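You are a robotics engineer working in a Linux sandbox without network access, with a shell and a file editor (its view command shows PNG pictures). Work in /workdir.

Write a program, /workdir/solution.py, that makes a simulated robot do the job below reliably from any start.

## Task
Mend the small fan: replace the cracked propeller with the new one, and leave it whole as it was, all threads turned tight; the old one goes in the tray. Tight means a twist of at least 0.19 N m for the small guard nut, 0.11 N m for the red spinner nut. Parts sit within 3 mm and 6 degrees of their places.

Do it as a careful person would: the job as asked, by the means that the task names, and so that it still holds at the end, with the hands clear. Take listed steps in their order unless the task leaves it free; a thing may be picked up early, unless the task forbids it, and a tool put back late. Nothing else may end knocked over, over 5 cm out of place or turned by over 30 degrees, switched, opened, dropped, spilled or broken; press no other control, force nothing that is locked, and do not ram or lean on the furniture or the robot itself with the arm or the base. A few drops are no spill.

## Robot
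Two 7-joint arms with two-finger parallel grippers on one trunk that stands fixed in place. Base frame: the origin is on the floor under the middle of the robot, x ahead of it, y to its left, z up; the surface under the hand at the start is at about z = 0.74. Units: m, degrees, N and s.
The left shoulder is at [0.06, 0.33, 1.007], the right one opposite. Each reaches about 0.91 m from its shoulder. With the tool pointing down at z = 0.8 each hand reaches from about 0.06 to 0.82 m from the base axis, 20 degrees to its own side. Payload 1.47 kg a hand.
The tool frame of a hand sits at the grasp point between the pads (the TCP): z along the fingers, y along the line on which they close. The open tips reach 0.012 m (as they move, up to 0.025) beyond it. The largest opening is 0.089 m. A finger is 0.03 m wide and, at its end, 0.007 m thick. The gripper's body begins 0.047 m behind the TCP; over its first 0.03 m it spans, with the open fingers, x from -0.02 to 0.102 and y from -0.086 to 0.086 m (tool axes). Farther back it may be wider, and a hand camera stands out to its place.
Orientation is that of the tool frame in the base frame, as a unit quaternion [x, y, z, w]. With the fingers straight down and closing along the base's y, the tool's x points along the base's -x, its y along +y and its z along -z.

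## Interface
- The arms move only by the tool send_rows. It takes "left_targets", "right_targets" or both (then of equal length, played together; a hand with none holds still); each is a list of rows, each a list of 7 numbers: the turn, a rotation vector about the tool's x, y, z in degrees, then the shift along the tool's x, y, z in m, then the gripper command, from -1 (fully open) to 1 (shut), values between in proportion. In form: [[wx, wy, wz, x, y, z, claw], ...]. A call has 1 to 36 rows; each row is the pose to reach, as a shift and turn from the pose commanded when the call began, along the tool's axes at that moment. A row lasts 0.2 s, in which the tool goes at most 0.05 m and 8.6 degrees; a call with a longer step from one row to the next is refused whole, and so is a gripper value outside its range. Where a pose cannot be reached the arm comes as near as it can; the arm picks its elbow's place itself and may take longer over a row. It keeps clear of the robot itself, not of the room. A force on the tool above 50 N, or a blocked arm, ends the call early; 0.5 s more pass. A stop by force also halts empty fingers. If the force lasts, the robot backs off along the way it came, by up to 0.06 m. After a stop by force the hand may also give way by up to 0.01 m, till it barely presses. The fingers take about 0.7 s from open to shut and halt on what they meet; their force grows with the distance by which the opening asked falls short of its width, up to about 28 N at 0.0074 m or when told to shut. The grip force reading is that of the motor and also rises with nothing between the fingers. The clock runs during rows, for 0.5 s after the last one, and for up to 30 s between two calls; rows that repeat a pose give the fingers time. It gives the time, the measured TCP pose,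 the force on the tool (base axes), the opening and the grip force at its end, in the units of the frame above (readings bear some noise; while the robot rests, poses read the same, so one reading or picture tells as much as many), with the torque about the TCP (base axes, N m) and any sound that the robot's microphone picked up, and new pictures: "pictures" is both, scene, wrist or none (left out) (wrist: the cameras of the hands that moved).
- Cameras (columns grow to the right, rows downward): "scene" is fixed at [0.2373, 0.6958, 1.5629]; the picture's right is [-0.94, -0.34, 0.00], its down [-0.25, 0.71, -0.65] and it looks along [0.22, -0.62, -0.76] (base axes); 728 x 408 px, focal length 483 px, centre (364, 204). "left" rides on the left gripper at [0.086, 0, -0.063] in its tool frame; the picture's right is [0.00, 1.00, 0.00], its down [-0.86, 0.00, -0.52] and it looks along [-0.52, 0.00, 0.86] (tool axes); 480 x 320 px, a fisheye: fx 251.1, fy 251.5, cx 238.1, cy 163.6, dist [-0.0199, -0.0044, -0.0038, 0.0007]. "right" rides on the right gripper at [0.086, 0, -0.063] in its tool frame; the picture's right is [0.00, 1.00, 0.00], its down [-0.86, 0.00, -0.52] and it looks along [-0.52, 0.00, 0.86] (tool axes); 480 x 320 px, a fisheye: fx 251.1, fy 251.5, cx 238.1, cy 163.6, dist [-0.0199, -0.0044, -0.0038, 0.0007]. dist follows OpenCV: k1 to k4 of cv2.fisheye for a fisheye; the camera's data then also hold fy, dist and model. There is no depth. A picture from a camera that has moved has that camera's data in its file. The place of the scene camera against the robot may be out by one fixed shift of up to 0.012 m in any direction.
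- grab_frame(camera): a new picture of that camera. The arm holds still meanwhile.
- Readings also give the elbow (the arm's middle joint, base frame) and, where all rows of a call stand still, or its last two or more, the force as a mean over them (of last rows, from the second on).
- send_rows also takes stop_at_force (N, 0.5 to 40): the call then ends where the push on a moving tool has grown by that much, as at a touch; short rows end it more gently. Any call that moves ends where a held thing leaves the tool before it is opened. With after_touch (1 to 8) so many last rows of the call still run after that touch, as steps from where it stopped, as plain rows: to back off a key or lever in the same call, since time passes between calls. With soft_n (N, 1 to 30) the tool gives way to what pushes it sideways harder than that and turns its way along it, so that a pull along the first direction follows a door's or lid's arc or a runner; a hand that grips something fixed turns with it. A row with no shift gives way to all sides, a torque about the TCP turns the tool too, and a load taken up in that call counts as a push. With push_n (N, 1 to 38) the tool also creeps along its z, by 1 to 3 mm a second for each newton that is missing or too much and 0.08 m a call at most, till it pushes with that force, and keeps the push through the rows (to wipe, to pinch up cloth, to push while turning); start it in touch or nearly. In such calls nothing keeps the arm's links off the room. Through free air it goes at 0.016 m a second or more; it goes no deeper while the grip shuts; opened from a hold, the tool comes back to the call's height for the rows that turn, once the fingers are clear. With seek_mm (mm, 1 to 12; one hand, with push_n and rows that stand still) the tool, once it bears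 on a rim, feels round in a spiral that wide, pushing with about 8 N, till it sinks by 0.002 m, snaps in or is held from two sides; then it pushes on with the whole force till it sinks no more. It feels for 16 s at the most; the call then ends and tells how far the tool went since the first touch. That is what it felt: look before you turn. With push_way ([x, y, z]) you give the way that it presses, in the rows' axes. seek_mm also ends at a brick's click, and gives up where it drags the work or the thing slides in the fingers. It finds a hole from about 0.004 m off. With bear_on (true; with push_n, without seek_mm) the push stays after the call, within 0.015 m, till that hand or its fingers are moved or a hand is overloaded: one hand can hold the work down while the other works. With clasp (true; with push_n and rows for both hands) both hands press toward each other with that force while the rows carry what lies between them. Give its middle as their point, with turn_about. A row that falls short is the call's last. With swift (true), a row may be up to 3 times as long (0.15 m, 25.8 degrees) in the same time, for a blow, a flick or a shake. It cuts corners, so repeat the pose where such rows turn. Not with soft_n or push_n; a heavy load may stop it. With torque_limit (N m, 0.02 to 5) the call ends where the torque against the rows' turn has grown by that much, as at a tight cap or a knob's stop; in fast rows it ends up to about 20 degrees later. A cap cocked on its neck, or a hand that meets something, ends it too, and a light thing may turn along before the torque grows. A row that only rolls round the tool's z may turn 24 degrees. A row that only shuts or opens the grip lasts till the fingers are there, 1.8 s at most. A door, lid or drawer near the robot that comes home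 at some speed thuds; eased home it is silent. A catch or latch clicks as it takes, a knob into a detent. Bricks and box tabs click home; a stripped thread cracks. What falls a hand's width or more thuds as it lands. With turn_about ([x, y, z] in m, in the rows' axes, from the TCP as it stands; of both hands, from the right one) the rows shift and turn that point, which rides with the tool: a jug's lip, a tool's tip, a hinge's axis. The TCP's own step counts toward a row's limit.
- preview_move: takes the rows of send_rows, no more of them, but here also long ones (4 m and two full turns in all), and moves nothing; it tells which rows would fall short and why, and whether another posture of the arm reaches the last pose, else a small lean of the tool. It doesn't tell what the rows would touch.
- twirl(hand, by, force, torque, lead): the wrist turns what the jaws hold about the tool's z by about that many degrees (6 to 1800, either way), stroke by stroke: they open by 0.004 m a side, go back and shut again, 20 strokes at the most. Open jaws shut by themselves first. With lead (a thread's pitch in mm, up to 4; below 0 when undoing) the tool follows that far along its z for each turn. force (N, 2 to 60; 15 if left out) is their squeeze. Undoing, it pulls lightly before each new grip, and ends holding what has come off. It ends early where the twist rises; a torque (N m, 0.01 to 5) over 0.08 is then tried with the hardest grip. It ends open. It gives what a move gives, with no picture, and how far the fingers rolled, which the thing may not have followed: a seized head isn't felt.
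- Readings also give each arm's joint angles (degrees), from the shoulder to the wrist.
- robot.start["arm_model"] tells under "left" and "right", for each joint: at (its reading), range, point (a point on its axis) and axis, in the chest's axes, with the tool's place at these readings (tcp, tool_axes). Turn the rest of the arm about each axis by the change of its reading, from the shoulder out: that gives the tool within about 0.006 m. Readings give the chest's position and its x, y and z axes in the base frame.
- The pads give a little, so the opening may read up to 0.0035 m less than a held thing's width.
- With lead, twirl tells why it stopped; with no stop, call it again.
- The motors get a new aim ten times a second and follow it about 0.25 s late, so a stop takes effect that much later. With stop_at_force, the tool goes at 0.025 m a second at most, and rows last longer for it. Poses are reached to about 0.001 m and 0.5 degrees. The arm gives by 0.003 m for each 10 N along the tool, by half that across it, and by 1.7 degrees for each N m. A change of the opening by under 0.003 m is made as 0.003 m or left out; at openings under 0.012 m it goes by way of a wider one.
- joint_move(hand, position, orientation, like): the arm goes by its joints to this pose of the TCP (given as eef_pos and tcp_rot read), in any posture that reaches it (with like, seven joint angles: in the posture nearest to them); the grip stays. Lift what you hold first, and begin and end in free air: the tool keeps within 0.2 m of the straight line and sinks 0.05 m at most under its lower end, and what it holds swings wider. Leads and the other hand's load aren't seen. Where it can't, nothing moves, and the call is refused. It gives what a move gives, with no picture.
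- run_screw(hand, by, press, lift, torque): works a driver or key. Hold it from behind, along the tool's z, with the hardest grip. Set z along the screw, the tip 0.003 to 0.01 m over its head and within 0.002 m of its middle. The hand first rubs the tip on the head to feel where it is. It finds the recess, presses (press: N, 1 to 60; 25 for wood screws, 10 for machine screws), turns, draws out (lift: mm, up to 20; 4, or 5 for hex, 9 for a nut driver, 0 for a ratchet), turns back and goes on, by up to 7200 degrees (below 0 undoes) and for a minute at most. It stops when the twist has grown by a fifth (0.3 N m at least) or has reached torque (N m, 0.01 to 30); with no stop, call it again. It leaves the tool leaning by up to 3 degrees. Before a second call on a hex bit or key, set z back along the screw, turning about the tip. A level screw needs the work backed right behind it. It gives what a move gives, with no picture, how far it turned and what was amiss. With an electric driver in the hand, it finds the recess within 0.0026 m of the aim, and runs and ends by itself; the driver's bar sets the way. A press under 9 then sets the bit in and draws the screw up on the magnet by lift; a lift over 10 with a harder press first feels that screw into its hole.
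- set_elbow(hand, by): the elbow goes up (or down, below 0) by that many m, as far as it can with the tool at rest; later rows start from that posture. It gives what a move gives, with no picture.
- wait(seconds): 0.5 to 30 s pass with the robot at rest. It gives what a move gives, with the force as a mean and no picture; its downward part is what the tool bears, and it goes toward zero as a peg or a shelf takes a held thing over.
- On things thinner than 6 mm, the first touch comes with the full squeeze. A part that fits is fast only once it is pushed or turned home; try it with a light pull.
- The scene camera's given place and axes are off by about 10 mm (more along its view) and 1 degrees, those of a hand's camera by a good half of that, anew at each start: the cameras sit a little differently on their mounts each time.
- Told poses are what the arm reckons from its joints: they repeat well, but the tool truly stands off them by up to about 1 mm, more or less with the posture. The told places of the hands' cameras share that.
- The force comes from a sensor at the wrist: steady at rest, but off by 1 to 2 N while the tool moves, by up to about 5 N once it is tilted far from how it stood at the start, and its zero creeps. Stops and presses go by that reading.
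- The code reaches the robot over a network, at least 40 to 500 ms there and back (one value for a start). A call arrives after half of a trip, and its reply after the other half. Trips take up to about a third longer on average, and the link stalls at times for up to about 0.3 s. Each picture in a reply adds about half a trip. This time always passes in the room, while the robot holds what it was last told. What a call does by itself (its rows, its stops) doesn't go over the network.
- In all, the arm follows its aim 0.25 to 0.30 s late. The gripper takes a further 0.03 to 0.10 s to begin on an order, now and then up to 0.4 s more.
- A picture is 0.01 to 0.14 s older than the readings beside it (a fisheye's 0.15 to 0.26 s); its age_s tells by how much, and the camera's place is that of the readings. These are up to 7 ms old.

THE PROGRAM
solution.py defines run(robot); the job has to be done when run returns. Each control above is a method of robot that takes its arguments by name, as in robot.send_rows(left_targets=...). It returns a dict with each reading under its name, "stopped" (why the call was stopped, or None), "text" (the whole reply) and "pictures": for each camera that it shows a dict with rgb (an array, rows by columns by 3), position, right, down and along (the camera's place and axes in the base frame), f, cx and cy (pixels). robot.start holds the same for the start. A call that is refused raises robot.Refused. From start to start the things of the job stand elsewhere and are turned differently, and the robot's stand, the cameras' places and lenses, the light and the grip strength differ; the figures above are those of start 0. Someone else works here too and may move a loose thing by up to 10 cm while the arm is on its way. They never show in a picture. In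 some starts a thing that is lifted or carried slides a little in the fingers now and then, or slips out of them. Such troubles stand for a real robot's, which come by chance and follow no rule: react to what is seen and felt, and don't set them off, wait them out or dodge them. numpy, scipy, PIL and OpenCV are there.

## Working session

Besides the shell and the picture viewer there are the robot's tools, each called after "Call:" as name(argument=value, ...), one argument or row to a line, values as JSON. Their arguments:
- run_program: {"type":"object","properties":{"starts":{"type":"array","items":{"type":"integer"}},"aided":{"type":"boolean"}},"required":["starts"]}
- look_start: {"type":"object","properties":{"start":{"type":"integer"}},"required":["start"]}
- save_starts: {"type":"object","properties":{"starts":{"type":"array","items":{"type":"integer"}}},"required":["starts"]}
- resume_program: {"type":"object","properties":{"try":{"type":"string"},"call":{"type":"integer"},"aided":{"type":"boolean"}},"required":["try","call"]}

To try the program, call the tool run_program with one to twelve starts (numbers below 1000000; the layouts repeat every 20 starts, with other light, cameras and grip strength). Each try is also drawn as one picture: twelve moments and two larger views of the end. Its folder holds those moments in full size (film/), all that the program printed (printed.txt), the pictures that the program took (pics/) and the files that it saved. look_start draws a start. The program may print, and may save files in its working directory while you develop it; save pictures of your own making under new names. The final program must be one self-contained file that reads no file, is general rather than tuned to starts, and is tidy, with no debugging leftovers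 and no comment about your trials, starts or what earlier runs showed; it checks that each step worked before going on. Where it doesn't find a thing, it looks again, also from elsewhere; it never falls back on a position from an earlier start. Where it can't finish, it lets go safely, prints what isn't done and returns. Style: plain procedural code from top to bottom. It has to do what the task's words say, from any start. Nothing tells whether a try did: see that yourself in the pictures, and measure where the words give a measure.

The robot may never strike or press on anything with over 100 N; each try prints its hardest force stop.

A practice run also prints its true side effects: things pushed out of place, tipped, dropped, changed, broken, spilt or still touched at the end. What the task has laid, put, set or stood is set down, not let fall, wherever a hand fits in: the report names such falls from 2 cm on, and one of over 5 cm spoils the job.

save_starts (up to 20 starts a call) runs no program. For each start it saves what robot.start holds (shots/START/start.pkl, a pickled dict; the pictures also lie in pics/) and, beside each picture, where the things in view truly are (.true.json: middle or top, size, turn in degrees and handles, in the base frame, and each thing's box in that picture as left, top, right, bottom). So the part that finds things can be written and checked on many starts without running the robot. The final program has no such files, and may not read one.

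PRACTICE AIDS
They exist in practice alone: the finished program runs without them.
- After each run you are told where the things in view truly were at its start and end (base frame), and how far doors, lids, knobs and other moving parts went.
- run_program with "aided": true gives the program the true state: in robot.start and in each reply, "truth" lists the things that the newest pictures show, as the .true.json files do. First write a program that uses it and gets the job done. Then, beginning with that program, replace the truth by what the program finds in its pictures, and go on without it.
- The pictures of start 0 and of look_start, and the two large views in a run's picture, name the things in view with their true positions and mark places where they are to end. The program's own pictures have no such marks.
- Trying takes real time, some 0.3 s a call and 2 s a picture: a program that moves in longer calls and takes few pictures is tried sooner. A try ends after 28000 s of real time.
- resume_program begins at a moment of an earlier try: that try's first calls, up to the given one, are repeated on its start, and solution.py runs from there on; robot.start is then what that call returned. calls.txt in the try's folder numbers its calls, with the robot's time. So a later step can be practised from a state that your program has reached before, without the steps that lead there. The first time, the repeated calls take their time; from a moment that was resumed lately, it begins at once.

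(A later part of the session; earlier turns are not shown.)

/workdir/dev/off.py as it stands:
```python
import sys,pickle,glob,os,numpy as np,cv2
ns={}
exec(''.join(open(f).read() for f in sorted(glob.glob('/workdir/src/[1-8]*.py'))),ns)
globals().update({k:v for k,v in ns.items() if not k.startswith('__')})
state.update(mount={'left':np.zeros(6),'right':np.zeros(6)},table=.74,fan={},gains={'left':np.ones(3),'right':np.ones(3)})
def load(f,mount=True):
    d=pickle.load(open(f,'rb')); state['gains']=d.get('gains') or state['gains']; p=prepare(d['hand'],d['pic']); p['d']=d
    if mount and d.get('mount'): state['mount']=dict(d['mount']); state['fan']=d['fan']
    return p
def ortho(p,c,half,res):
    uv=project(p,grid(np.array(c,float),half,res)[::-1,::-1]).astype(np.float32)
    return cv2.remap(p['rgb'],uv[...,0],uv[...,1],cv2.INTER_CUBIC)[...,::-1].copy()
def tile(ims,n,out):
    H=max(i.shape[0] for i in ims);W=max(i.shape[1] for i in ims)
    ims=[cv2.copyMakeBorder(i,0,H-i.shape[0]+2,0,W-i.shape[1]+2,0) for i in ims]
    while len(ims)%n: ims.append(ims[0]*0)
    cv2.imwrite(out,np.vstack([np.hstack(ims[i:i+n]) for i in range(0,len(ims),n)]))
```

```bash
cd /workdir && ls && wc -l src/*.py solution.py && cat dev/build.sh && cat dev/ed.py && cat dev/sp2.py
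```

```text
__pycache__
dev
pics
runs
shots
solution.py
src
src_v1
src_v2
src_v3
src_v4
src_v5
src_v6
src_v7
src_v8
start0
v
v.png
   395 src/10_base.py
   149 src/20_vision.py
   299 src/30_find.py
   316 src/40_handle.py
   155 src/50_steps.py
   474 src/60_fallen.py
    67 src/80_run.py
    47 src/90_dev.py
  1846 solution.py
  3748 total
#!/bin/bash
# build.sh final | dev [experiment]
cd /workdir
if [ "$1" = final ]; then cat src/[1-8]*.py | grep -v "print('done:" > solution.py
else cat src/[1-8]*.py ${2:+dev/$2.py} src/90_dev.py > solution.py; fi
python -m py_compile solution.py && wc -l solution.py

def edit(p,*pairs):
    s=open(p).read()
    for a,b in pairs:
        assert s.count(a)>=1,(p,a)
        s=s.replace(a,b)
    open(p,'w').write(s)
def between(p,a,b,new):
    s=open(p).read(); i=s.index(a); j=s.index(b,i) if b else len(s)
    open(p,'w').write(s[:i]+new+s[j:])
from off import *
import re, inspect
code=''.join(open(f).read() for f in sorted(glob.glob('/workdir/src/[1-8]*.py')))
i=code.index('def room('); j=code.index('\n\n\n',i)
def mk(over):
    d=dict(ns); exec(code[i:j].replace('0.016 /',f'{over} /'),d); return d['room']
V=[(0.008,0.016),(0.018,0.016),(0.018,0.028),(0.024,0.028)]
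R={o:mk(o) for _,o in V}
res={}
for run in sorted(glob.glob('/workdir/runs/0[234][0-9]_*')):
    if not os.path.exists(run+'/log.txt') or run<'/workdir/runs/028': continue
    lay=int(run.split('start')[1])%20
    if lay not in (0,5,6,9,10,11,12,13,2): continue
    ps=re.findall(r'pic (p\d+) left take_guard_off/spot_for_guard',open(run+'/log.txt').read())[:3]
    if len(ps)<3: continue
    P=[load(f'{run}/{p}.pkl') for p in ps]; d=P[0]['d']; state['lugs']=d['lugs']; fan=state['fan'][LEFT]
    T=[t for p in P for t in p['d']['truth'] or [] if t['name']=='new propeller']
    if not T: continue
    t=T[0]; yaw=t['yaw'] if 'yaw' in t else t['turn']; hub=np.array(t['centre'])-0.0105*unit(yaw)
    out=''
    for z,o in V:
        cells = grid(fan + [0, 0.38, z], 0.39, 0.004)
        space = np.minimum(R[o](P, cells), gap_to_fan(cells))
        gaps = [space - GUARD_RADIUS]
        for angle in state['lugs']:
            tab = np.round(-0.131 * unit(angle)[:2] / 0.004).astype(int)
            gaps.append(np.roll(space, tab, (0, 1)) - 0.009)
        gap = np.where(apart(cells, SHOULDER[LEFT]) < 0.64, np.min(gaps, 0), -1)
        sc=np.minimum(gap, 0.04) - 0.03 * apart(cells, fan); k=np.unravel_index(sc.argmax(),sc.shape)
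        spot=cells[k]
        pts=np.vstack([spot+.122*unit(np.arange(0,360,3.)),spot+.138*unit(np.array([0,120,240.]))])
        prop=min(apart(pts,hub+.05*unit(yaw+a)).min() for a in (0,120,240))-.052
        bush=apart(pts,fan+[-.07,.69,0]).min()-.01; sd=apart(pts,fan+[.064,.695,0]).min()-.03
        out+=' | %4d %4d g%3d p%3d b%3d f%3d'%(*((spot-fan)[:2]*1e3),gap[k]*1e3,prop*1e3,min(bush,sd)*1e3,gap_to_fan(pts).min()*1e3)
    print('%2d'%lay,run[-8:],out)
```

```bash
cd /workdir && cat src/30_find.py
```

```text
# ---------------------------------------------------------------- the fan and the cameras

def badge_scores(picture, tops):
    """How much each place looks like the badge: a plain, pale green disc in a white ring."""
    circle = unit(np.arange(0, 360, 30))
    disc, ring = (tops[..., None, :] + radius * circle for radius in (0.008, BADGE_RADIUS + 0.004))
    white = (np.abs(sample(picture, 'green', ring) + 0.08) < 0.2) & (sample(picture, 'warm', ring) < 0.5)
    plain = np.ptp(sample(picture, 'pale', disc), axis=-1) < 0.15
    return contrast(picture, ('pale', BADGE_MARK[1]), tops, 0.004).clip(0) * white.mean(-1) ** 2 * plain


def find_fan(hand):
    """Roughly, the green badge on the front guard: the place on which two pictures agree."""
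    z = state['table'] + BADGE_TOP
    tops = grid(np.array([0.52, -0.02, z]), 0.24, 0.003)
    pictures = [prepare(side, state['robot'].start['pictures'][side]) for side in (LEFT, RIGHT)]
    scores = [badge_scores(picture, tops) for picture in pictures]
    for x, y, wound in ((0.50, -0.12, 60), (0.48, 0.05, 45), (0.52, -0.10, 130), (0.40, -0.22, 40)):
        spot = np.array([x, y, z + 0.18])
        travel(hand, spot, down(facing_at(hand, spot, wound)), hold=2)
        scores.append(badge_scores(look(hand), tops))
        agreed = np.sort([cv2.dilate(score, np.ones((7, 7))) for score in scores], 0)[-2]
        seen = np.where(agreed > 0.17, scores[-1], 0)
        if seen.max() > 0.17:
            return best_cell(tops, seen)
    raise Trouble('the fan was not found')


def balance_colours(hand, pictures, badge):
    """Take out the camera's colour cast, going by the white ring round the badge where that has no glare."""
    ring = badge + (BADGE_RADIUS + 0.003) * unit(np.arange(0, 360, 15))
    green, warm, dark = (np.array([sample(picture, measure, ring) for picture in pictures])
                         for measure in ('green', 'warm', 'dark'))
    matt = dark >= np.nanmedian(dark)
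    green, warm = np.median(green[matt]), np.median(warm[matt])
    state['gains'][hand] *= WHITE / (1 + (warm - green) / 3 + np.array([0, green, -warm]))


def calibrate(hand, badge):
    """Work out how the hand's camera really sits, from views of the badge and one touch on it."""
    views = []

    def adjust(height=None):
        def misses(x):
            errors = [project(picture, x[6:], x[:6]) - pixel for picture, pixel in views]
            felt = (x[8] - badge[2]) / 0.02 if height is None else (x[8] - height) / 0.0001
            return np.r_[np.ravel(errors) / 0.4, x[:3] / 0.005, x[3:6] / 0.01, felt]
        fit = least_squares(misses, np.r_[state['mount'][hand], badge], loss='soft_l1', f_scale=2, x_scale=0.001)
        state['mount'][hand] = fit.x[:6]
        return fit.x[6:], np.median(np.abs(fit.fun[:2 * len(views)])) * 0.4

    for wound, lean, offset in ((60, 0, [0, 0, 0.05]), (60, 0, [0.065, 0.06, 0.05]), (120, 0, [0.06, -0.06, 0.05]),
                                (180, 0, [0, 0, 0.05]), (180, 20, [0.06, 0, 0.12]), (240, 0, [0.06, 0.06, 0.05]),
                                (300, 0, [0.06, -0.06, 0.05]), (300, 0, [0, 0, 0.05])):
        rotation = down(facing_at(hand, badge, wound), lean)
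        picture = view_from(hand, badge, rotation, offset, height=0.23)
        top = find_round(picture, BADGE_MARK, badge, 0.025)
        if top is not None:
            views.append((picture, project(picture, top)))
    if len(views) < 5:
        raise Trouble(f'the {hand} camera does not see the fan well enough')
    badge, _ = adjust()
    set_fingers(hand, 0)
    move(hand, badge + up(TIP + 0.012))
    if not touch(hand, badge[2] + TIP - 0.018):
        raise Trouble('the front guard was not felt where it was seen')
    height = place(hand)[2] - TIP
    shift(hand, up(0.04), step=0.02)
    badge, _ = adjust(height)
    for number, (picture, pixel) in enumerate(views):
        top = find_round(picture, BADGE_MARK, badge, 0.004)
        if top is not None:
            views[number] = picture, project(picture, top)
    badge, error = adjust(height)
    if error > 1.5:
        raise Trouble(f'the views of the {hand} camera do not agree')
    state['fan'][hand] = badge - up(BADGE_TOP)
    state['table'] = badge[2] - BADGE_TOP
    pictures = [picture for picture, _ in views]
    balance_colours(hand, pictures, badge)
    return pictures


def pin_bearings(pictures, fan):
    """Where the three black pins stand round the fan."""
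    angles = np.arange(0, 120, 0.5)[:, None] + THIRDS
    tops = fan + PIN_CIRCLE * unit(angles) + up(TAB_TOP + PIN_HEAD)
    scores = np.zeros(len(angles))
    for picture in pictures:
        for pin in range(3):
            scores += contrast(picture, ('dark', [(0, PIN_RADIUS)]), tops[:, pin], 0.004).clip(0)
    return wrap(angles[scores.argmax(), 0], 120) + THIRDS


# ---------------------------------------------------------------- things in a picture

def room(pictures, cells):
    """For each cell, the distance to the nearest thing on the table, or to a little beyond its near edge."""
    seen = np.zeros(cells.shape[:2], bool)
    taken = np.zeros(cells.shape[:2], bool)
    for picture in pictures:
        green, warm, dark = (table_view(picture, measure, cells) for measure in ('green', 'warm', 'dark'))
        wood = (green < -0.1) & (green > -0.5) & (warm > 0.3)
        if wood.sum() > 100:
            shade = np.nan_to_num(dark - np.median(dark[wood])).astype(np.float32)
            sharp = shade - cv2.morphologyEx(shade, cv2.MORPH_OPEN, np.ones((17, 17), np.uint8)) > 0.3
            sharp &= cv2.morphologyEx(cv2.medianBlur(shade, 3), cv2.MORPH_GRADIENT, np.ones((3, 3), np.uint8)) > 0.25
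            other = (warm < np.median(warm[wood]) - 0.22) | (green < np.median(green[wood]) - 0.22)
            seen |= ~np.isnan(green)
            taken |= ~np.isnan(green) & (sharp | other)
    free = seen & (cv2.morphologyEx(taken.astype(np.uint8), cv2.MORPH_OPEN, np.ones((2, 2), np.uint8)) == 0)
    pitch = apart(cells[0, 0], cells[0, 1])
    edge = np.argmax(free.sum(1) > 0.7 * seen.sum(1) + 10)
    free[max(0, edge - round(0.016 / pitch)):edge + 2] = free[edge + 2]
    framed = np.pad(free, 1).astype(np.uint8)
    return cv2.distanceTransform(framed, cv2.DIST_L2, cv2.DIST_MASK_PRECISE)[1:-1, 1:-1] * pitch


def find_tray(picture, around):
    """The tray's middle, its turn and its half sides, or None."""
    cells = grid(level(around, state['table'] + TRAY_RIM), 0.36, 0.002)
    red = sample(picture, 'red', cells) > 0.5
    patch = largest_patch(cv2.morphologyEx(red.astype(np.uint8), cv2.MORPH_OPEN, np.ones((3, 3), np.uint8)) > 0)
    if patch.sum() * 0.002 ** 2 < 0.02:
        return None
    middle, sides, turn = cv2.minAreaRect((cells[patch][:, :2] * 1000).astype(np.float32))
    if min(sides) < 210 or max(sides) > 280:
        return None
    return level(np.array(middle) / 1000, state['table']), turn, np.array(sides) / 2000


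def find_block(picture, around):
    """The three holes of the pin block, or None."""
    cells = grid(level(around, state['table'] + BLOCK_TOP), 0.2, 0.0015)
    scores = contrast(picture, HOLE_MARK, cells, 0.003)
    peaks = (scores == cv2.dilate(scores, np.ones((7, 7)))) & (scores > 0.2)
    peaks &= sample(picture, 'warm', cells + [0.008, 0, 0]) > 0.3
    holes, scores = cells[peaks], scores[peaks]
    best, found = 0, None
    for middle, score in zip(holes, scores):
        ends = np.flatnonzero(np.abs(apart(holes, middle) - HOLE_PITCH) < 0.004)
        for a in ends:
            for b in ends:
                if apart((holes[a] + holes[b]) / 2, middle) < 0.002 and min(score, scores[a], scores[b]) > best:
                    best, found = min(score, scores[a], scores[b]), [holes[a], middle, holes[b]]
    return found


def blade_turn(picture, measure, hub):
    """The direction of a propeller's blades, up to a third of a turn."""
    angles = np.arange(0, 360, 3.0)
    rings = hub + np.arange(0.045, 0.09, 0.005)[:, None, None] * unit(angles) - up(HUB_HEIGHT / 2)
    values = sample(picture, measure, rings)
    values = np.nan_to_num(values - np.nanmean(values))
    return np.degrees(np.angle((values * np.exp(3j * np.radians(angles))).sum())) / 3


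def find_propeller(picture, around, half):
    """Roughly, the top of the new propeller's hub, or None."""
    cells = grid(level(around, state['table'] + HUB_HEIGHT / 2), half, 0.003)
    green = sample(picture, 'green', cells)
    patches = cv2.morphologyEx((green > 0.1).astype(np.uint8), cv2.MORPH_CLOSE, np.ones((3, 3), np.uint8))
    count, labels = cv2.connectedComponents(patches)
    vivid = np.bincount(labels[green > 0.55], minlength=count + 1)[1:]
    if vivid.max() * 0.003 ** 2 < 0.002:
        return None
    middle = cells[labels == 1 + vivid.argmax()].mean(0)
    return level(middle, state['table'] + HUB_HEIGHT)


def tab_turn(picture, badge):
    """The direction of the front guard's tabs, up to a third of a turn, when it lies on the table."""
    angles = np.arange(0, 360, 0.25)
    rings = badge + np.array([0.1315, 0.133, 0.1345])[:, None, None] * unit(angles) - up(BADGE_TOP - TAB_TOP)
    white = -sample(picture, 'warm', rings).mean(0)
    white = np.nan_to_num(white - np.nanmedian(white)).reshape(3, -1).sum(0)
    wide = sum(np.roll(white, by) for by in range(-18, 19))
    near = wide.argmax() + np.arange(-32, 33)
    weights = np.clip(white.take(near, mode='wrap') / (wide.max() / 37) - 0.3, 0, 0.4)
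    return weights @ near / weights.sum() * 0.25


# ---------------------------------------------------------------- things and free places on the table

# Places for a view of the table from high up: an offset from the fan and a facing.
STATIONS = {LEFT: (([0.03, 0.38, 0.40], 0), ([-0.03, 0.38, 0.38], -90), ([-0.03, 0.42, 0.38], 90)),
            RIGHT: (([0.05, -0.30, 0.36], 0), ([-0.10, -0.30, 0.34], 170), ([0.0, -0.15, 0.36], 90),
                    ([0.0, -0.38, 0.38], -90))}


def survey(hand, order=None):
    """Pictures of the table on the hand's side, from one station after another."""
    if state['opening'][hand] or reading(hand, 'opening') < 0.003:
        set_fingers(hand, FULL_OPENING)
    for number in order or range(len(STATIONS[hand])):
        offset, facing = STATIONS[hand][number]
        reach(hand, state['fan'][hand] + offset, down(facing))
        yield look(hand)


def locate_block(hand):
    """The holes of the pin block, from left to right."""
    fan = state['fan'][hand]
    for picture in survey(hand, (1, 2, 3, 0)):
        holes = find_block(picture, fan + [-0.12, -0.2, 0])
        if holes is not None:
            facing = best_facing(hand, holes[1], bearing(holes[2] - holes[0]) + np.array([0, 180]))
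            picture = view_from(hand, holes[1], down(facing), [0.02, 0, 0.09])
            holes = [find_round(picture, HOLE_MARK, hole, 0.008) for hole in holes]
            if all(hole is not None for hole in holes):
                return sorted(holes, key=lambda hole: -hole[1])
    raise Trouble('the pin block was not found')


def locate_tray(hand):
    for picture in survey(hand):
        tray = find_tray(picture, state['fan'][hand] + [0, -0.28, 0])
        if tray is not None:
            return tray
    raise Trouble('the tray was not found')


def locate_new_propeller(hand):
    """The top of the new propeller's hub and the direction of its blades."""
    fan = state['fan'][hand]
    for picture in survey(hand):
        hub = find_propeller(picture, fan + [0, 0.3, 0], 0.36)
        if hub is not None:
            facing = best_facing(hand, hub + up(0.2), bearing(hub - fan) + np.array([-40, 0, 40]))
            picture = view_from(hand, hub, down(facing), [-0.02, 0, 0.21])
            hub = find_propeller(picture, hub, 0.16)
            hub = None if hub is None else find_round(picture, BORE_MARK, hub, 0.03)
            if hub is not None:
                return hub, blade_turn(picture, 'green', hub)
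    raise Trouble('the new propeller was not found')


def locate_guard(hand):
    """The badge of the front guard on the table and the direction of its tabs."""
    around = state['at'][GUARD['name']]
    tops = grid(around, 0.2, 0.003)
    for picture in views_round(hand, around):
        scores = badge_scores(picture, tops)
        if scores.max() > 0.15:
            rotation = down(state['lugs'][0] + 300)
            top, picture = sight(hand, BADGE_MARK, best_cell(tops, scores), rotation, [-0.01, 0, 0.14], 0.02)
            if top is not None:
                return top, tab_turn(picture, top)
    raise Trouble('the front guard was not found')


def locate_spinner(hand):
    """The top of the spinner nut, at or near the place where it was left."""
    around = state['at'][SPINNER['name']]
    for picture in views_round(hand, around):
        top = find_round(picture, SPINNER_MARK, around, 0.14)
        if top is not None:
            return top
    raise Trouble('the spinner nut was not found')


def spot_for_guard(hand):
    """The free place on the table with most room for the guard's rim and tabs."""
    fan = state['fan'][hand]
    cells = grid(fan + [0, 0.38, 0.008], 0.39, 0.004)
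    space = np.minimum(room(list(survey(hand)), cells), gap_to_fan(cells))
    gaps = [space - GUARD_RADIUS]
    for angle in state['lugs']:
        tab = np.round(-0.131 * unit(angle)[:2] / 0.004).astype(int)
        gaps.append(np.roll(space, tab, (0, 1)) - 0.009)
    gap = np.where(apart(cells, SHOULDER[hand]) < 0.64, np.min(gaps, 0), -1)
    return level(best_cell(cells, np.minimum(gap, 0.04) - 0.03 * apart(cells, fan)), fan[2])


def spot_for_spinner(hand):
    """A free place on the table, near the fan and the robot."""
    fan = state['fan'][hand]
    cells = grid(fan + [0, -0.25, 0.008], 0.3, 0.004)
    space = np.minimum(room(list(survey(hand, (0, 1))), cells), apart(cells, state['holes'][1]) - 0.05)
    score = np.minimum(space, 0.06) + np.minimum(gap_to_fan(cells), 0.1) - 0.1 * apart(cells, fan + [-0.15, 0, 0])
    return level(best_cell(cells, score), fan[2])


def spot_in_tray(hand):
    """Where the hub goes and which way the camera and a blade face, with most room for blades and hand."""
    middle = state['tray'][0] + up(TRAY_FLOOR)
    hubs = grid(middle, 0.024, 0.004).reshape(-1, 1, 3)
    best = -1, None, None
    for facing in np.arange(0, 360, 5.0):
        if abs(winding(hand, middle, facing) - 180) > 155:
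            continue
        lobes = hubs + 0.043 * unit(facing + THIRDS)
        gaps = np.minimum(np.minimum(within_tray(lobes) - 0.002, gap_to_fan(lobes)).min(1) - 0.055,
                          hand_gap(hubs, facing))
        if gaps.max() > best[0]:
            best = gaps.max(), hubs[gaps.argmax(), 0], facing
    return best[1:]
```

```bash
cd /workdir && cat src/60_fallen.py src/80_run.py
```

```text
# ---------------------------------------------------------------- fetching what has fallen

LOW_LEAN = 65               # with this lean the fingers take a thing off the table so as to turn it by a right angle
TURNING = 0.13              # height at which the hand turns a small thing
FREE_RADIUS = 0.22          # this far from the fan's axis the hand has room to take a propeller
RIM_DROOP = 14              # the guard tilts by this much in a grip on its rim


def patch_votes(picture, thing, cells):
    """How strongly the picture shows, at each cell, a patch of the thing's colour that is short in all directions."""
    measure, least, most, usual = thing['patch']
    image = picture[measure]
    long = []
    for way in unit(np.arange(0, 180, 11.25))[:, :2] * (most // 2):
        line = cv2.line(np.zeros((most, most), np.uint8), np.int32(np.round(most // 2 - way)).tolist(),
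                        np.int32(np.round(most // 2 + way)).tolist(), 1)
        long.append(cv2.morphologyEx(image, cv2.MORPH_OPEN, line))
    disc = cv2.getStructuringElement(cv2.MORPH_ELLIPSE, (least, least))
    patches = cv2.morphologyEx(image - np.max(long, 0), cv2.MORPH_OPEN, disc)
    patches = cv2.GaussianBlur(patches, (0, 0), max(1.3, least / 2.5))
    ground = cv2.blur(np.float32(picture[thing['ground'][0]] > thing['ground'][1]), (most, most))
    patches *= np.minimum(ground / 0.6, 1) ** 2 / usual
    return np.nan_to_num(sample(dict(picture, patches=patches), 'patches', cells)).astype(np.float32)


def search(*looks, decoys=(), middle=None):
    """Where a thing is that the hand has just lost: the place on which pictures from several sides agree.

    It may have several `looks`, and may lie round another `middle` than where it was lost. Nothing counts under
    or within the radius of the `decoys`, which are given as top and radius.
    """
    state['tray'] = locate_tray(work_with(RIGHT))
    around = level(state['lost'], state['table'])
    hand = work_with(min(SHOULDER, key=lambda hand: apart(around, SHOULDER[hand])))
    area = grid(around if middle is None else middle, looks[0]['roll'], 0.003)
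    layers = [np.stack([area + up(height) for height in np.arange(*thing['heights'], 0.005)]) for thing in looks]
    cells = np.concatenate(layers)
    possible = cells[..., 1] < state['fan'][hand][1] + 0.62
    for top, radius in decoys:
        possible &= (apart(cells, top) > radius) | (cells[..., 2] > top[2] + 0.04)
    votes = []
    for side, needed in ((None, 0.75), (hand, 0.72), (OTHER[hand], 0.66)):
        for picture in survey(work_with(side)) if side else views_round(hand, around):
            votes.append(np.concatenate([patch_votes(picture, thing, layer) for thing, layer in zip(looks, layers)]))
        ranked = np.sort(votes, 0)
        agreed = possible * (ranked[-3] + 0.2 * ranked[-5:].sum(0))
        print('done: search', looks[0]['name'], agreed.max(), best_cell(cells, agreed))
        if agreed.max() > needed:
            return best_cell(cells, agreed)
    raise Missing(f"the fallen {looks[0]['name']} was not found")


def plan_grab(thing, grips):
    """Of these grips (hand, TCP, rotation, drawback) the one with most room; ways that have failed come last."""
    body = hand_points(thing['opening'] + 0.016)
    best = -0.018, None
    for hand, goal, rotation, drawback in grips:
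        if not can_hold(hand, goal, rotation):
            continue
        back = -rotation.apply([0, 0, 0.07])
        way = goal + np.array([0 * back, back / 2, back, back + up(0.04), back + up(0.08)])
        on_fan = goal[2] > state['table'] + 0.095
        score = 0 if on_fan else min(clearance(way[:, None] + rotation.apply(body)).min(), 0.012)
        score -= drawback + 0.00001 * abs(winding(hand, goal, facing_of(rotation)) - 180)
        score -= 0.01 * sum(abs(wrap(facing_of(rotation) - failed, 180)) < 35 for failed in state['failed'])
        if score > best[0]:
            best = score, (hand, goal, rotation)
    if best[1] is None:
        raise Trouble(f"the fingers cannot get at the fallen {thing['name']}")
    print('done: grab', best[0], best[1][0], facing_of(best[1][2]), best[1][2].apply([0, 0, 1]))
    return best[1]


def grips_on_small(point):
    """Ways to take a pin or the spinner nut with the fingertips."""
    ways = (0, 0), (0, -0.009), (0, 0.009), (-28, 0), (25, 0), (LOW_LEAN, 0)
    for hand, facing, (lean, slide) in product((RIGHT, LEFT), range(0, 360, 15), ways):
        rotation = down(facing, lean)
        goal = point - rotation.apply([slide - 0.009 * np.sin(np.radians(lean)), 0, TIP - 0.006])
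        if lean < LOW_LEAN or 30 <= abs(wrap(facing - outward(hand, goal))) <= 100:
            yield hand, goal, rotation, 0.00006 * abs(lean) + 0.2 * abs(slide) + 0.004 * (hand == LEFT)


def grips_on_flat(hand, thing, top, tilt, facings, leans=(0,)):
    """Ways to take a guard or propeller by its middle when it lies with this tilt."""
    for facing, lean in product(facings, leans):
        rotation = tilt * down(facing, lean)
        goal = top + tilt.apply(up(thing['above'] - TIP + 0.0001 * abs(lean))) - rotation.apply([0, 0, TIP])
        yield hand, goal, within_reach(hand, goal, rotation), 0.0002 * abs(lean)


def grab(thing, point, grips):
    """Grip a fallen thing in the best of these ways and lift it."""
    hand, goal, rotation = plan_grab(thing, grips)
    back = -rotation.apply([0, 0, 0.07])
    set_fingers(work_with(hand), thing['opening'] + 0.016)
    reach(hand, goal + back, down(facing_of(rotation)))
    move(hand, goal + back + up(0.08), rotation=rotation)
    if not shift(hand, goal + back - place(hand), step=0.005, stop_at_force=4):
        if shift(hand, goal - place(hand), step=0.003, stop_at_force=3):
            shift(hand, up(0.0015))
    if np.linalg.norm(place(hand) - goal) > 0.011 or not 0.004 < set_fingers(hand, 0) < thing['width'] + 0.014:
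        state['failed'].append(facing_of(rotation))
        set_fingers(hand, thing['opening'] + 0.016)
        shift(hand, back, up(0.08))
        raise Trouble(f"the fingers did not get the fallen {thing['name']}")
    state['failed'].clear()
    note_held(hand, point)
    lift(hand, thing, back if thing in (PIN, SPINNER) else back / 2)


def lay(hand, thing, point, rotation, height=None):
    """Put the held thing down, however it is held, with the noted place on it over the point."""
    goal = point - rotation.apply(state['held'])
    height = height or CLEAR + 0.4 * thing['radius']
    move(hand, level(place(hand), max(place(hand)[2], state['table'] + height)))
    travel(hand, level(goal, state['table'] + height), rotation, height, step=0.03, hold=0)
    move(hand, goal + up(0.03 + 0.3 * thing['radius']), rotation=rotation, step=0.03, hold=1)
    if reading(hand, 'opening') < 0.003:
        raise Slipped(f"the {thing['name']} slipped out")
    touch(hand, goal[2] - 0.02, 6 if thing in (OLD_PROPELLER, NEW_PROPELLER) else 3, step=0.003)
    let_go(hand, dict(thing, opening=reading(hand, 'opening') + 0.014), 0.06)
    state['lost'] = state['at'][thing['name']] = point


# ---------------------------------------------------------------- a fallen guard

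def guard_pose(pictures, badge):
    """The fallen guard's tilt, by the best fit to its bright rim, and the direction of its tabs before that tilt."""
    tilts = grid(np.zeros(3), 66, 1.5)
    tilts = Rotation.from_rotvec(tilts[apart(tilts, 0) < 66], degrees=True)
    rings = np.array([0.119, 0.133])[:, None, None] * unit(np.arange(0, 360, 8)) - up(0.0575)
    rings = badge + np.einsum('nij,rkj->rnki', tilts.as_matrix(), rings)
    scores = 0
    for picture in pictures:
        ridges = cv2.morphologyEx(picture['white'], cv2.MORPH_TOPHAT, np.ones((9, 9), np.uint8)).clip(0, 0.45)
        ridges = cv2.GaussianBlur(cv2.dilate(ridges, np.ones((3, 3))), (0, 0), 1.5)
        rim, beyond = sample(dict(picture, ridges=ridges), 'ridges', rings)
        scores += np.nansum(rim - beyond, 1)
    tilt = tilts[scores.argmax()]
    tabs = badge + tilt.apply(0.13 * unit(np.arange(360)) - up(BADGE_TOP - TAB_TOP))
    white = np.array([sample(picture, 'white', tabs) for picture in pictures])
    white = np.nansum((white - np.maximum(np.roll(white, 10, 1), np.roll(white, -10, 1))).clip(-0.2, 0.4), 0)
    return tilt, sum(np.roll(white, by) for by in range(-3, 4)).reshape(3, -1).sum(0).argmax()


def take_by_rim(hand, boss):
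    """Grip the overturned guard's rim on the near side, between two tabs, and lift it."""
    off = boss - state['fan'][hand]
    set_fingers(work_with(hand), 0.055)
    for angle in (180, 155, 205, 130):
        rotation = down(angle + 90)
        goal = level(boss + 0.117 * unit(angle), state['table'] + GUARD['height'] + TIP - 0.018)
        if not can_hold(hand, goal, rotation) or clearance(goal + rotation.apply(hand_points(0.055))).min() < 0:
            continue
        reach(hand, goal, rotation)
        move(hand, goal + up(0.05), rotation=rotation)
        if not lower(hand, goal, step=0.003) and 0.004 < set_fingers(hand, 0) < 0.013:
            note_held(hand, goal)
            out = max(0, 0.15 + GUARD['radius'] - apart(off, 0)) * unit(bearing(off))
            return shift(hand, up(0.04), out + [-0.03, 0, 0.02], step=0.008)
        let_go(hand, dict(GUARD, opening=0.055), 0.08)
    raise Trouble('the fingers did not get the rim of the overturned front guard')


def turn_guard_over(boss):
    """Pass the overturned guard from the left hand, by its rim, to the right one, by its boss; lay it on the fan."""
    take_by_rim(LEFT, boss)
    meet = np.array([0.40, 0.06, state['table'] + 0.46])
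    move(LEFT, level(place(LEFT), meet[2] - 0.1), meet, rotation=down(RIM_DROOP - 90), step=0.03)
    move(LEFT, meet, rotation=down(RIM_DROOP - 90, 90), hold=2)
    badge, rotation = meet + [0.118, -0.066, 0], down(90, 90)
    set_fingers(RIGHT, 0.07)
    reach(RIGHT, badge - [0, 0.25, 0], down(90))
    move(RIGHT, badge - rotation.apply([0.05, 0, 0.1]), rotation=rotation, hold=2)
    picture, upright = look(RIGHT), down(90) * rotation.inv()
    picture.update(position=upright.apply(picture['position']), axes=upright.as_matrix() @ picture['axes'])
    badge = find_round(picture, BADGE_MARK, upright.apply(badge), 0.04)
    if badge is not None:
        move(RIGHT, upright.inv().apply(badge) - rotation.apply([0, 0, 0.05]), hold=1)
        shift(RIGHT, rotation.apply([0, 0, 0.06]), step=0.002, stop_at_force=2)
    if badge is None or abs(set_fingers(RIGHT, 0) - GUARD['width']) > 0.003:
        set_fingers(RIGHT, 0.07)
        shift(RIGHT, [0, -0.1, 0])
        rest(RIGHT)
        raise Trouble('the right hand did not get the front guard')
    set_fingers(LEFT, 0.04)
    shift(LEFT, attitude(LEFT).apply([0, 0, -0.12]))
    state.update(held=up(GUARD['above']), taken=(state['fan'][RIGHT] + up(BADGE_TOP + GUARD['above']), down(90)))
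    move(work_with(RIGHT), place(RIGHT), rotation=down(90))
    lay(RIGHT, GUARD, state['fan'][RIGHT] + up(BADGE_TOP), down(90))


def recover_guard():
    """Lay the front guard on its spot, by way of the fan if it is overturned or the spot is no longer free."""
    fan, rotation = state['fan'][LEFT], down(state['lugs'][0] + 300)
    for _ in range(3):
        badge = search(GUARD, OVERTURNED_GUARD, decoys=[(fan + up(HUB_FOOT), 0.112)], middle=fan + [0, 0.25, 0])
        if badge[2] < fan[2] + OVERTURNED_GUARD['heights'][1]:
            turn_guard_over(badge)
            continue
        if apart(badge, fan) < 0.03:
            state['spot'] = spot_for_guard(work_with(LEFT))
        tilt, tabs = guard_pose(list(views_round(work_with(LEFT), badge)), badge)
        grips = grips_on_flat(LEFT, GUARD, badge, tilt, tabs + 300 + THIRDS)
        grab(GUARD, badge, [(hand, goal, turned, 0.00004 * abs(wrap(facing_of(turned) - facing_of(rotation))))
                            for hand, goal, turned, _ in grips])
        if set_down(LEFT, GUARD, state['spot'], rotation, HIGH):
            return
        lay(LEFT, GUARD, fan + up(BADGE_TOP), rotation)
    raise Trouble('there is no room for the front guard')


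# ---------------------------------------------------------------- a fallen propeller

def move_propeller(hand, thing, hub, goal, turns):
    """Fetch a propeller and lay it with its hub at the goal and a blade in one of these directions.

    One that stands high beside the fan leans against it.
    """
    rotation = down(facing_at(work_with(hand), hub, 100))
    reach(hand, hub, rotation)
    picture = view_from(hand, hub, rotation, [0, 0, 0.17])
    ring = hub + 0.013 * unit(np.arange(0, 360, 10))
    unlike = sum(np.abs(picture[measure] - np.nanmedian(sample(picture, measure, ring)))
                 for measure in ('green', 'warm'))
    turn = blade_turn(dict(picture, like=-unlike.clip(0.1, 0.4)), 'like', hub)
    off, slant = hub - state['fan'][hand], np.hypot(HUB_HEIGHT, 0.88 * thing['radius'])
    lean = np.degrees(np.arcsin(min(off[2] / slant, 0.97)) - np.arcsin(HUB_HEIGHT / slant))
    tilt = Rotation.from_rotvec(unit(bearing(off) + 90) * lean * (apart(off, 0) > 0.1 and lean > 18), degrees=True)
    grab(thing, hub, grips_on_flat(hand, thing, hub, tilt, turn + np.arange(0, 360, 60), (0, -25)))
    square = spin(-turn) * tilt.inv() * attitude(hand)
    facing = best_facing(hand, goal, facing_of(square) + turns)
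    lay(hand, thing, goal, spin(facing - facing_of(square)) * square)


def back_on_shaft(hand):
    """Whether the propeller that was lost over the shaft has slid right down on it."""
    fan = state['fan'][hand]
    if apart(state['lost'], fan) > 0.02:
        return False
    reach(work_with(hand), fan, down(facing_at(hand, fan, 180)))
    return hub_seated(hand)


def recover_old_propeller():
    if back_on_shaft(RIGHT):
        return take_old_propeller_off()
    hub = search(OLD_PROPELLER, decoys=[(hole, 0.035) for hole in state['holes']])
    foot, facing = spot_in_tray(RIGHT)
    move_propeller(RIGHT, OLD_PROPELLER, hub, foot + up(HUB_HEIGHT), facing + THIRDS)


def discard_old_propeller():
    if OLD_PROPELLER['name'] not in state['at']:
        attempt(take_old_propeller_off, recover_old_propeller)
    attempt(check_tray, recover_old_propeller, again=True)


def lay_new_propeller_back(hub):
    goal = state['at'][NEW_PROPELLER['name']]
    off = goal - state['fan'][LEFT]
    goal = goal + max(0, FREE_RADIUS - apart(off, 0)) * unit(bearing(off))
    move_propeller(LEFT, NEW_PROPELLER, hub, goal, np.arange(0, 360, 15))


def recover_new_propeller():
    """Lay the new propeller back where it was, unless it has fallen into its seat or flat on the open table."""
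    state['fitted'] = back_on_shaft(LEFT)
    if not state['fitted']:
        hub = search(NEW_PROPELLER)
        if hub[2] > state['table'] + HUB_HEIGHT + 0.006 or apart(hub, state['fan'][LEFT]) < FREE_RADIUS:
            lay_new_propeller_back(hub)


# ---------------------------------------------------------------- a fallen spinner nut or pin

def spot_for_turning():
    """A free place for the right hand to turn a small thing, and the way its fingers point when they lie low."""
    hand = work_with(RIGHT)
    fan = state['fan'][hand]
    state['tray'] = locate_tray(hand)
    cells = grid(fan + [0.05, -0.3, 0.008], 0.3, 0.004)
    space = room(list(survey(hand)), cells)[::4, ::4]
    spots = cells[::4, ::4]
    usable = (apart(spots, SHOULDER[hand]) > 0.27) & (apart(spots, SHOULDER[hand]) < 0.62)
    usable &= (space > 0.025) & (gap_to_fan(spots) > 0.07) & (within_tray(spots) < 0)
    best = -np.inf, None
    for spot, free in zip(spots[usable], space[usable]):
        for facing in outward(hand, spot) + np.array([-90, -60, -35, 35, 60, 90]):
            body = np.vstack([down(facing, lean).apply(hand_points(0.04)) for lean in (LOW_LEAN, 0, LOW_LEAN - 90)])
            score = min(clearance(spot + up(0.018) + body).min(), 0.04) + min(free, 0.09)
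            wrist = spot - down(facing, LOW_LEAN).apply([0, 0, WRIST])
            if score > best[0] and np.abs(wrist[:2]).max() > 0.3 and can_hold(hand, spot, down(facing, LOW_LEAN)):
                best = score, (spot, facing)
    if best[1] is None:
        raise Trouble('there is no room to turn a fallen thing')
    print('done: turning spot', best[0], best[1][0] - fan, best[1][1])
    return best[1]


def lie_of(hand, thing, spot, facing):
    """Look straight down on a small thing: the picture, its middle and the direction of its axis (None if upright)."""
    picture = view_from(hand, spot, down(facing), [0.07, 0, 0.1])
    cells = grid(spot, 0.07, 0.0005)
    values = np.where(within_tray(cells) < -0.02, sample(picture, thing['patch'][0], cells), np.nan)
    plain, most = np.nanpercentile(values, [50, 99.6])
    points = cells[largest_patch(values > 0.4 * plain + 0.6 * most)]
    if most - plain < 0.42 * thing['patch'][3] or len(points) < 500:
        raise Trouble(f"the {thing['name']} is not where it was put")
    middle = points.mean(0)
    spreads, axes = np.linalg.eigh(np.cov(points[:, :2].T))
    print('done: lie', len(points), most - plain, np.sqrt(spreads), middle)
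    if spreads[1] < 1.22 ** 2 * spreads[0]:
        return picture, middle, None
    if thing is SPINNER:
        return picture, middle, facing + wrap(bearing(axes[:, 0]) - facing, 180)
    axis = bearing(axes[:, 1] * np.sum(((points - middle)[:, :2] @ axes[:, 1]) ** 3))
    return picture, middle - 0.0033 * unit(axis), axis


def grip_small(hand, thing, middle, rotation, offset):
    """Come down beside a small thing until the fingertips are just off the table; True if they then grip it."""
    goal = level(middle, state['table']) + offset
    set_fingers(hand, thing['opening'] + 0.006)
    move(hand, level(goal, state['table'] + TURNING))
    move(hand, place(hand), rotation=rotation)
    move(hand, goal + up(0.035), rotation=rotation, hold=1)
    lower(hand, goal, 0.004)
    shift(hand, up(0.0015))
    if place(hand)[2] > goal[2] + 0.006 or abs(set_fingers(hand, 0) - thing['width']) > 0.004:
        let_go(hand, thing, 0.08)
        return False
    note_held(hand, middle)
    shift(hand, up(0.04))
    return True


def turn_small(thing, spot, facing):
    """Lay the held pin or spinner nut on the spot and turn it by right angles until its right end is up.

    The spinner nut then stands on the table; a pin is left in the right hand, which leans by LOW_LEAN - 90.
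    """
    hand = state['hand']
    if hand == LEFT:
        lay(hand, thing, state['fan'][hand] + [-0.175, -0.09, 0.008], down(180))
        raise Trouble(f"the {thing['name']} was passed to the other hand")
    lay(hand, thing, spot, down(facing))
    for _ in range(10):
        picture, middle, axis = lie_of(hand, thing, spot, facing)
        top = level(middle, state['table'] + SPINNER_HEIGHT)
        if thing is SPINNER and axis is None and find_round(picture, HOLE_MARK, top, 0.005) is None:
            state['at'][thing['name']] = top
            return
        ahead = facing if axis is None else axis
        if abs(wrap(ahead - facing)) > 15:
            across = best_facing(hand, middle, (ahead, ahead + 180))
            if grip_small(hand, thing, middle, down(across), up(TIP)):
                lay(hand, thing, spot, down(across + facing - ahead), TURNING)
        elif grip_small(hand, thing, middle, down(ahead, LOW_LEAN), up(0.0245) - 0.018 * unit(ahead)):
            if thing is PIN and axis is not None:
                state['held'] -= attitude(hand).inv().apply(PIN_HEAD / 2 * unit(ahead))
                return
            lay(hand, thing, spot, down(facing, LOW_LEAN - 90), TURNING)
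    raise Trouble(f"the {thing['name']} could not be turned upright")


def uncover_spinner():
    """Take off the propeller under which the spinner nut may have come to lie; False if none is on the shaft."""
    lost = state['lost']
    if OLD_PROPELLER['name'] not in state['at']:
        discard_old_propeller()
    elif state['fitted']:
        state['fitted'] = False
        attempt(partial(lay_new_propeller_back, state['fan'][LEFT] + up(HUB_FOOT + HUB_HEIGHT)), recover_new_propeller)
    else:
        return False
    state['lost'] = lost
    return True


def recover_spinner():
    """Stand the spinner nut on the table, wherever it has come to rest."""
    fan = state['fan'][RIGHT]
    try:
        point = search(SPINNER)
    except Missing:
        if not uncover_spinner():
            raise
        point = search(SPINNER)
    if apart(point, fan) < 0.008 and point[2] > fan[2] + SPINNER_FOOT:
        hand = work_with(RIGHT)
        reach(hand, point, down(facing_at(hand, fan, 180)))
        return take_spinner_off(feel_height(hand, level(fan, fan[2] + SHAFT_TOP + SPINNER_HEIGHT), 0.018))
    if apart(point, fan) < GUARD_RADIUS and 0.08 < point[2] - fan[2] < SPINNER_FOOT and uncover_spinner():
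        point = search(SPINNER)
    spot, facing = spot_for_turning()
    grab(SPINNER, point, grips_on_small(point))
    turn_small(SPINNER, spot, facing)


def upright_pin(hand, mouth, rotation):
    """From two views, the top of a pin that stands upright in the hole with this mouth, or None."""
    top = mouth + up(PIN_HEAD + 0.005)
    set_fingers(hand, 0.06)
    reach(hand, top, rotation)
    sights = []
    for offset in ([0.06, 0, 0.09], [-0.015, 0, 0.065], [0.02, 0.055, 0.09], [0.02, -0.055, 0.09]):
        picture = view_from(hand, top, rotation, offset)
        seen = find_round(picture, PIN_MARK, top, 0.01)
        if seen is not None:
            ray = camera(picture)[0] - seen
            sights.append((seen, ray / ray[2]))
        if len(sights) == 2:
            break
    else:
        return None
    (first, steep), (second, flat) = sights
    top = first + steep * ((second - first) @ (steep - flat)) / np.sum((steep - flat) ** 2)
    near = unit(bearing(flat))
    wall, beyond = sample(picture, 'black', top + np.array([PIN_RADIUS * near - up(PIN_HEAD / 2), -0.0103 * near]))
    print('done: upright pin', top - mouth, wall, beyond)
    return top if beyond < wall - 0.7 and apart(top, mouth) < 0.004 else None


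def take_off_lug(pin):
    """Close the fingers just over the pin's lug, where it may lie askew in its hole; True if they lift it."""
    hand, rotation = work_with(pin['hand']), down(pin['angle'], pin['lean'])
    set_fingers(hand, 0.04)
    reach(hand, pin['grip'], rotation)
    move(hand, pin['grip'] + up(0.025), rotation=rotation)
    if lower(hand, pin['grip'] + up(0.001)):
        shift(hand, up(0.002))
    if not 0.004 < set_fingers(hand, 0) < 0.026:
        let_go(hand, dict(PIN, opening=0.04))
        return False
    note_held(hand, pin['home'] - up(PIN_HEAD / 2))
    shift(hand, up(0.036), step=0.004)
    return True


def recover_pin(pin):
    """Stand a pin that has slipped out in its hole of the block."""
    hand, at_lug = work_with(pin['hand']), apart(state['lost'], pin['home']) < 0.08
    if at_lug:
        top = upright_pin(hand, pin['home'] - up(PIN_HEAD), down(pin['angle'], pin['lean']))
        if top is not None:
            return park_pin(pin, top)
    if apart(state['lost'], pin['hole']) < 0.08:
        top = upright_pin(hand, pin['hole'], pin['way'][-1][1])
        if top is not None and top[2] < pin['hole'][2] + PIN_HEAD + 0.004:
            return
        if top is not None:
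            return stand_pin(take_from_block(pin, top), pin, pin['way'][-1][1], 1.0)
    spot, facing = spot_for_turning()
    if not (at_lug and 'grip' in pin and take_off_lug(pin)):
        point = search(PIN, decoys=[(other['hole'], 0.017) for other in state['pins'] if other is not pin])
        grab(PIN, point, grips_on_small(point))
    turn_small(PIN, spot, facing)
    row = bearing(state['holes'][2] - state['holes'][0])
    rotations = [down(row + turn, LOW_LEAN - 90) for turn in (90, 270, 60, 120, 240, 300)]
    over = pin['hole'] + up(0.03)

    def room_for_hand(rotation):
        body = over + rotation.apply(hand_points(0.03)[20:] - state['held'])
        gap = clearance(body[body[:, 2] > over[2] + 0.015]).min()
        return can_hold(RIGHT, over, rotation), round(min(0.015, gap), 3)

    rotation = max(rotations, key=room_for_hand)
    move(RIGHT, level(place(RIGHT), state['table'] + 0.15), rotation=down(facing_of(attitude(RIGHT))))
    carry(RIGHT, PIN, pin['hole'] + up(0.1), rotation, 0.2)
    stand_pin(RIGHT, pin, rotation, 0.3)


# ---------------------------------------------------------------- the job

def get_bearings():
    """Find the fan, its pins and the pin block, and set both cameras right."""
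    hand = work_with(RIGHT)
    views = calibrate(hand, find_fan(hand))
    state['lugs'] = pin_bearings(views, state['fan'][hand])
    state['holes'] = locate_block(hand)
    calibrate(work_with(LEFT), state['fan'][RIGHT] + up(BADGE_TOP))
    state['pins'] = [plan_pin(angle, hole) for angle, hole in zip(state['lugs'], state['holes'])]


def park_pins():
    """Stand the pins in the block. One that gets lost may lie under the new propeller and is looked for later."""
    for pin in state['pins']:
        try:
            attempt(partial(park_pin, pin), partial(recover_pin, pin))
        except Missing:
            if 'grip' not in pin:
                raise
            pin['lost'] = state['lost']


def fit_spinner_on_propeller():
    """Fit the spinner nut, and before it the new propeller if that had to come off again."""
    attempt(fit_new_propeller, recover_new_propeller, again=True)
    fit_spinner()


def fit_pins():
    """Press the pins home, the one that was drawn last first."""
    for pin in sorted(state['pins'][::-1], key=lambda pin: 'lost' in pin):
        recover = partial(recover_pin, pin)
        if 'lost' in pin:
            state['lost'] = pin['lost']
            attempt(recover, recover)
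        attempt(partial(fit_pin, pin), recover, again=True)


def run(robot):
    """Do the steps in their order; if one cannot be done, let go safely and say what is left."""
    state.clear()
    state.update(robot=robot, now=robot.start, hand=RIGHT, table=NOMINAL_TABLE, fan={}, at={}, failed=[], fitted=False,
                 opening={LEFT: FULL_OPENING, RIGHT: FULL_OPENING}, mount={LEFT: np.zeros(6), RIGHT: np.zeros(6)},
                 gains={LEFT: np.ones(3), RIGHT: np.ones(3)})
    steps = [
        ('find the fan and the pin block', partial(attempt, get_bearings)),
        ('draw the guard pins', park_pins),
        ('take the front guard off', partial(attempt, take_guard_off, recover_guard)),
        ('take the spinner nut off', partial(attempt, take_spinner_off, recover_spinner)),
        ('lay the cracked propeller in the tray', discard_old_propeller),
        ('tighten the guard nut', partial(attempt, tighten_guard_nut)),
        ('fit the new propeller', partial(attempt, fit_new_propeller, recover_new_propeller, again=True)),
        ('fit and tighten the spinner nut', partial(attempt, fit_spinner_on_propeller, recover_spinner, again=True)),
        ('fit the front guard', partial(attempt, fit_guard, recover_guard, again=True)),
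        ('press the guard pins home', fit_pins),
    ]
    try:
        while steps:
            steps[0][1]()
            steps.pop(0)
        print('The fan is mended.')
    except (Trouble, robot.Refused) as trouble:
        print(f"Stopped: {trouble}. Not done: {'; '.join(name for name, _ in steps)}.")
    for action, hand in ((put_back, state['hand']), (rest, state['hand']), (rest, RIGHT), (rest, LEFT)):
        with suppress(Trouble, robot.Refused):
            action(hand)
```

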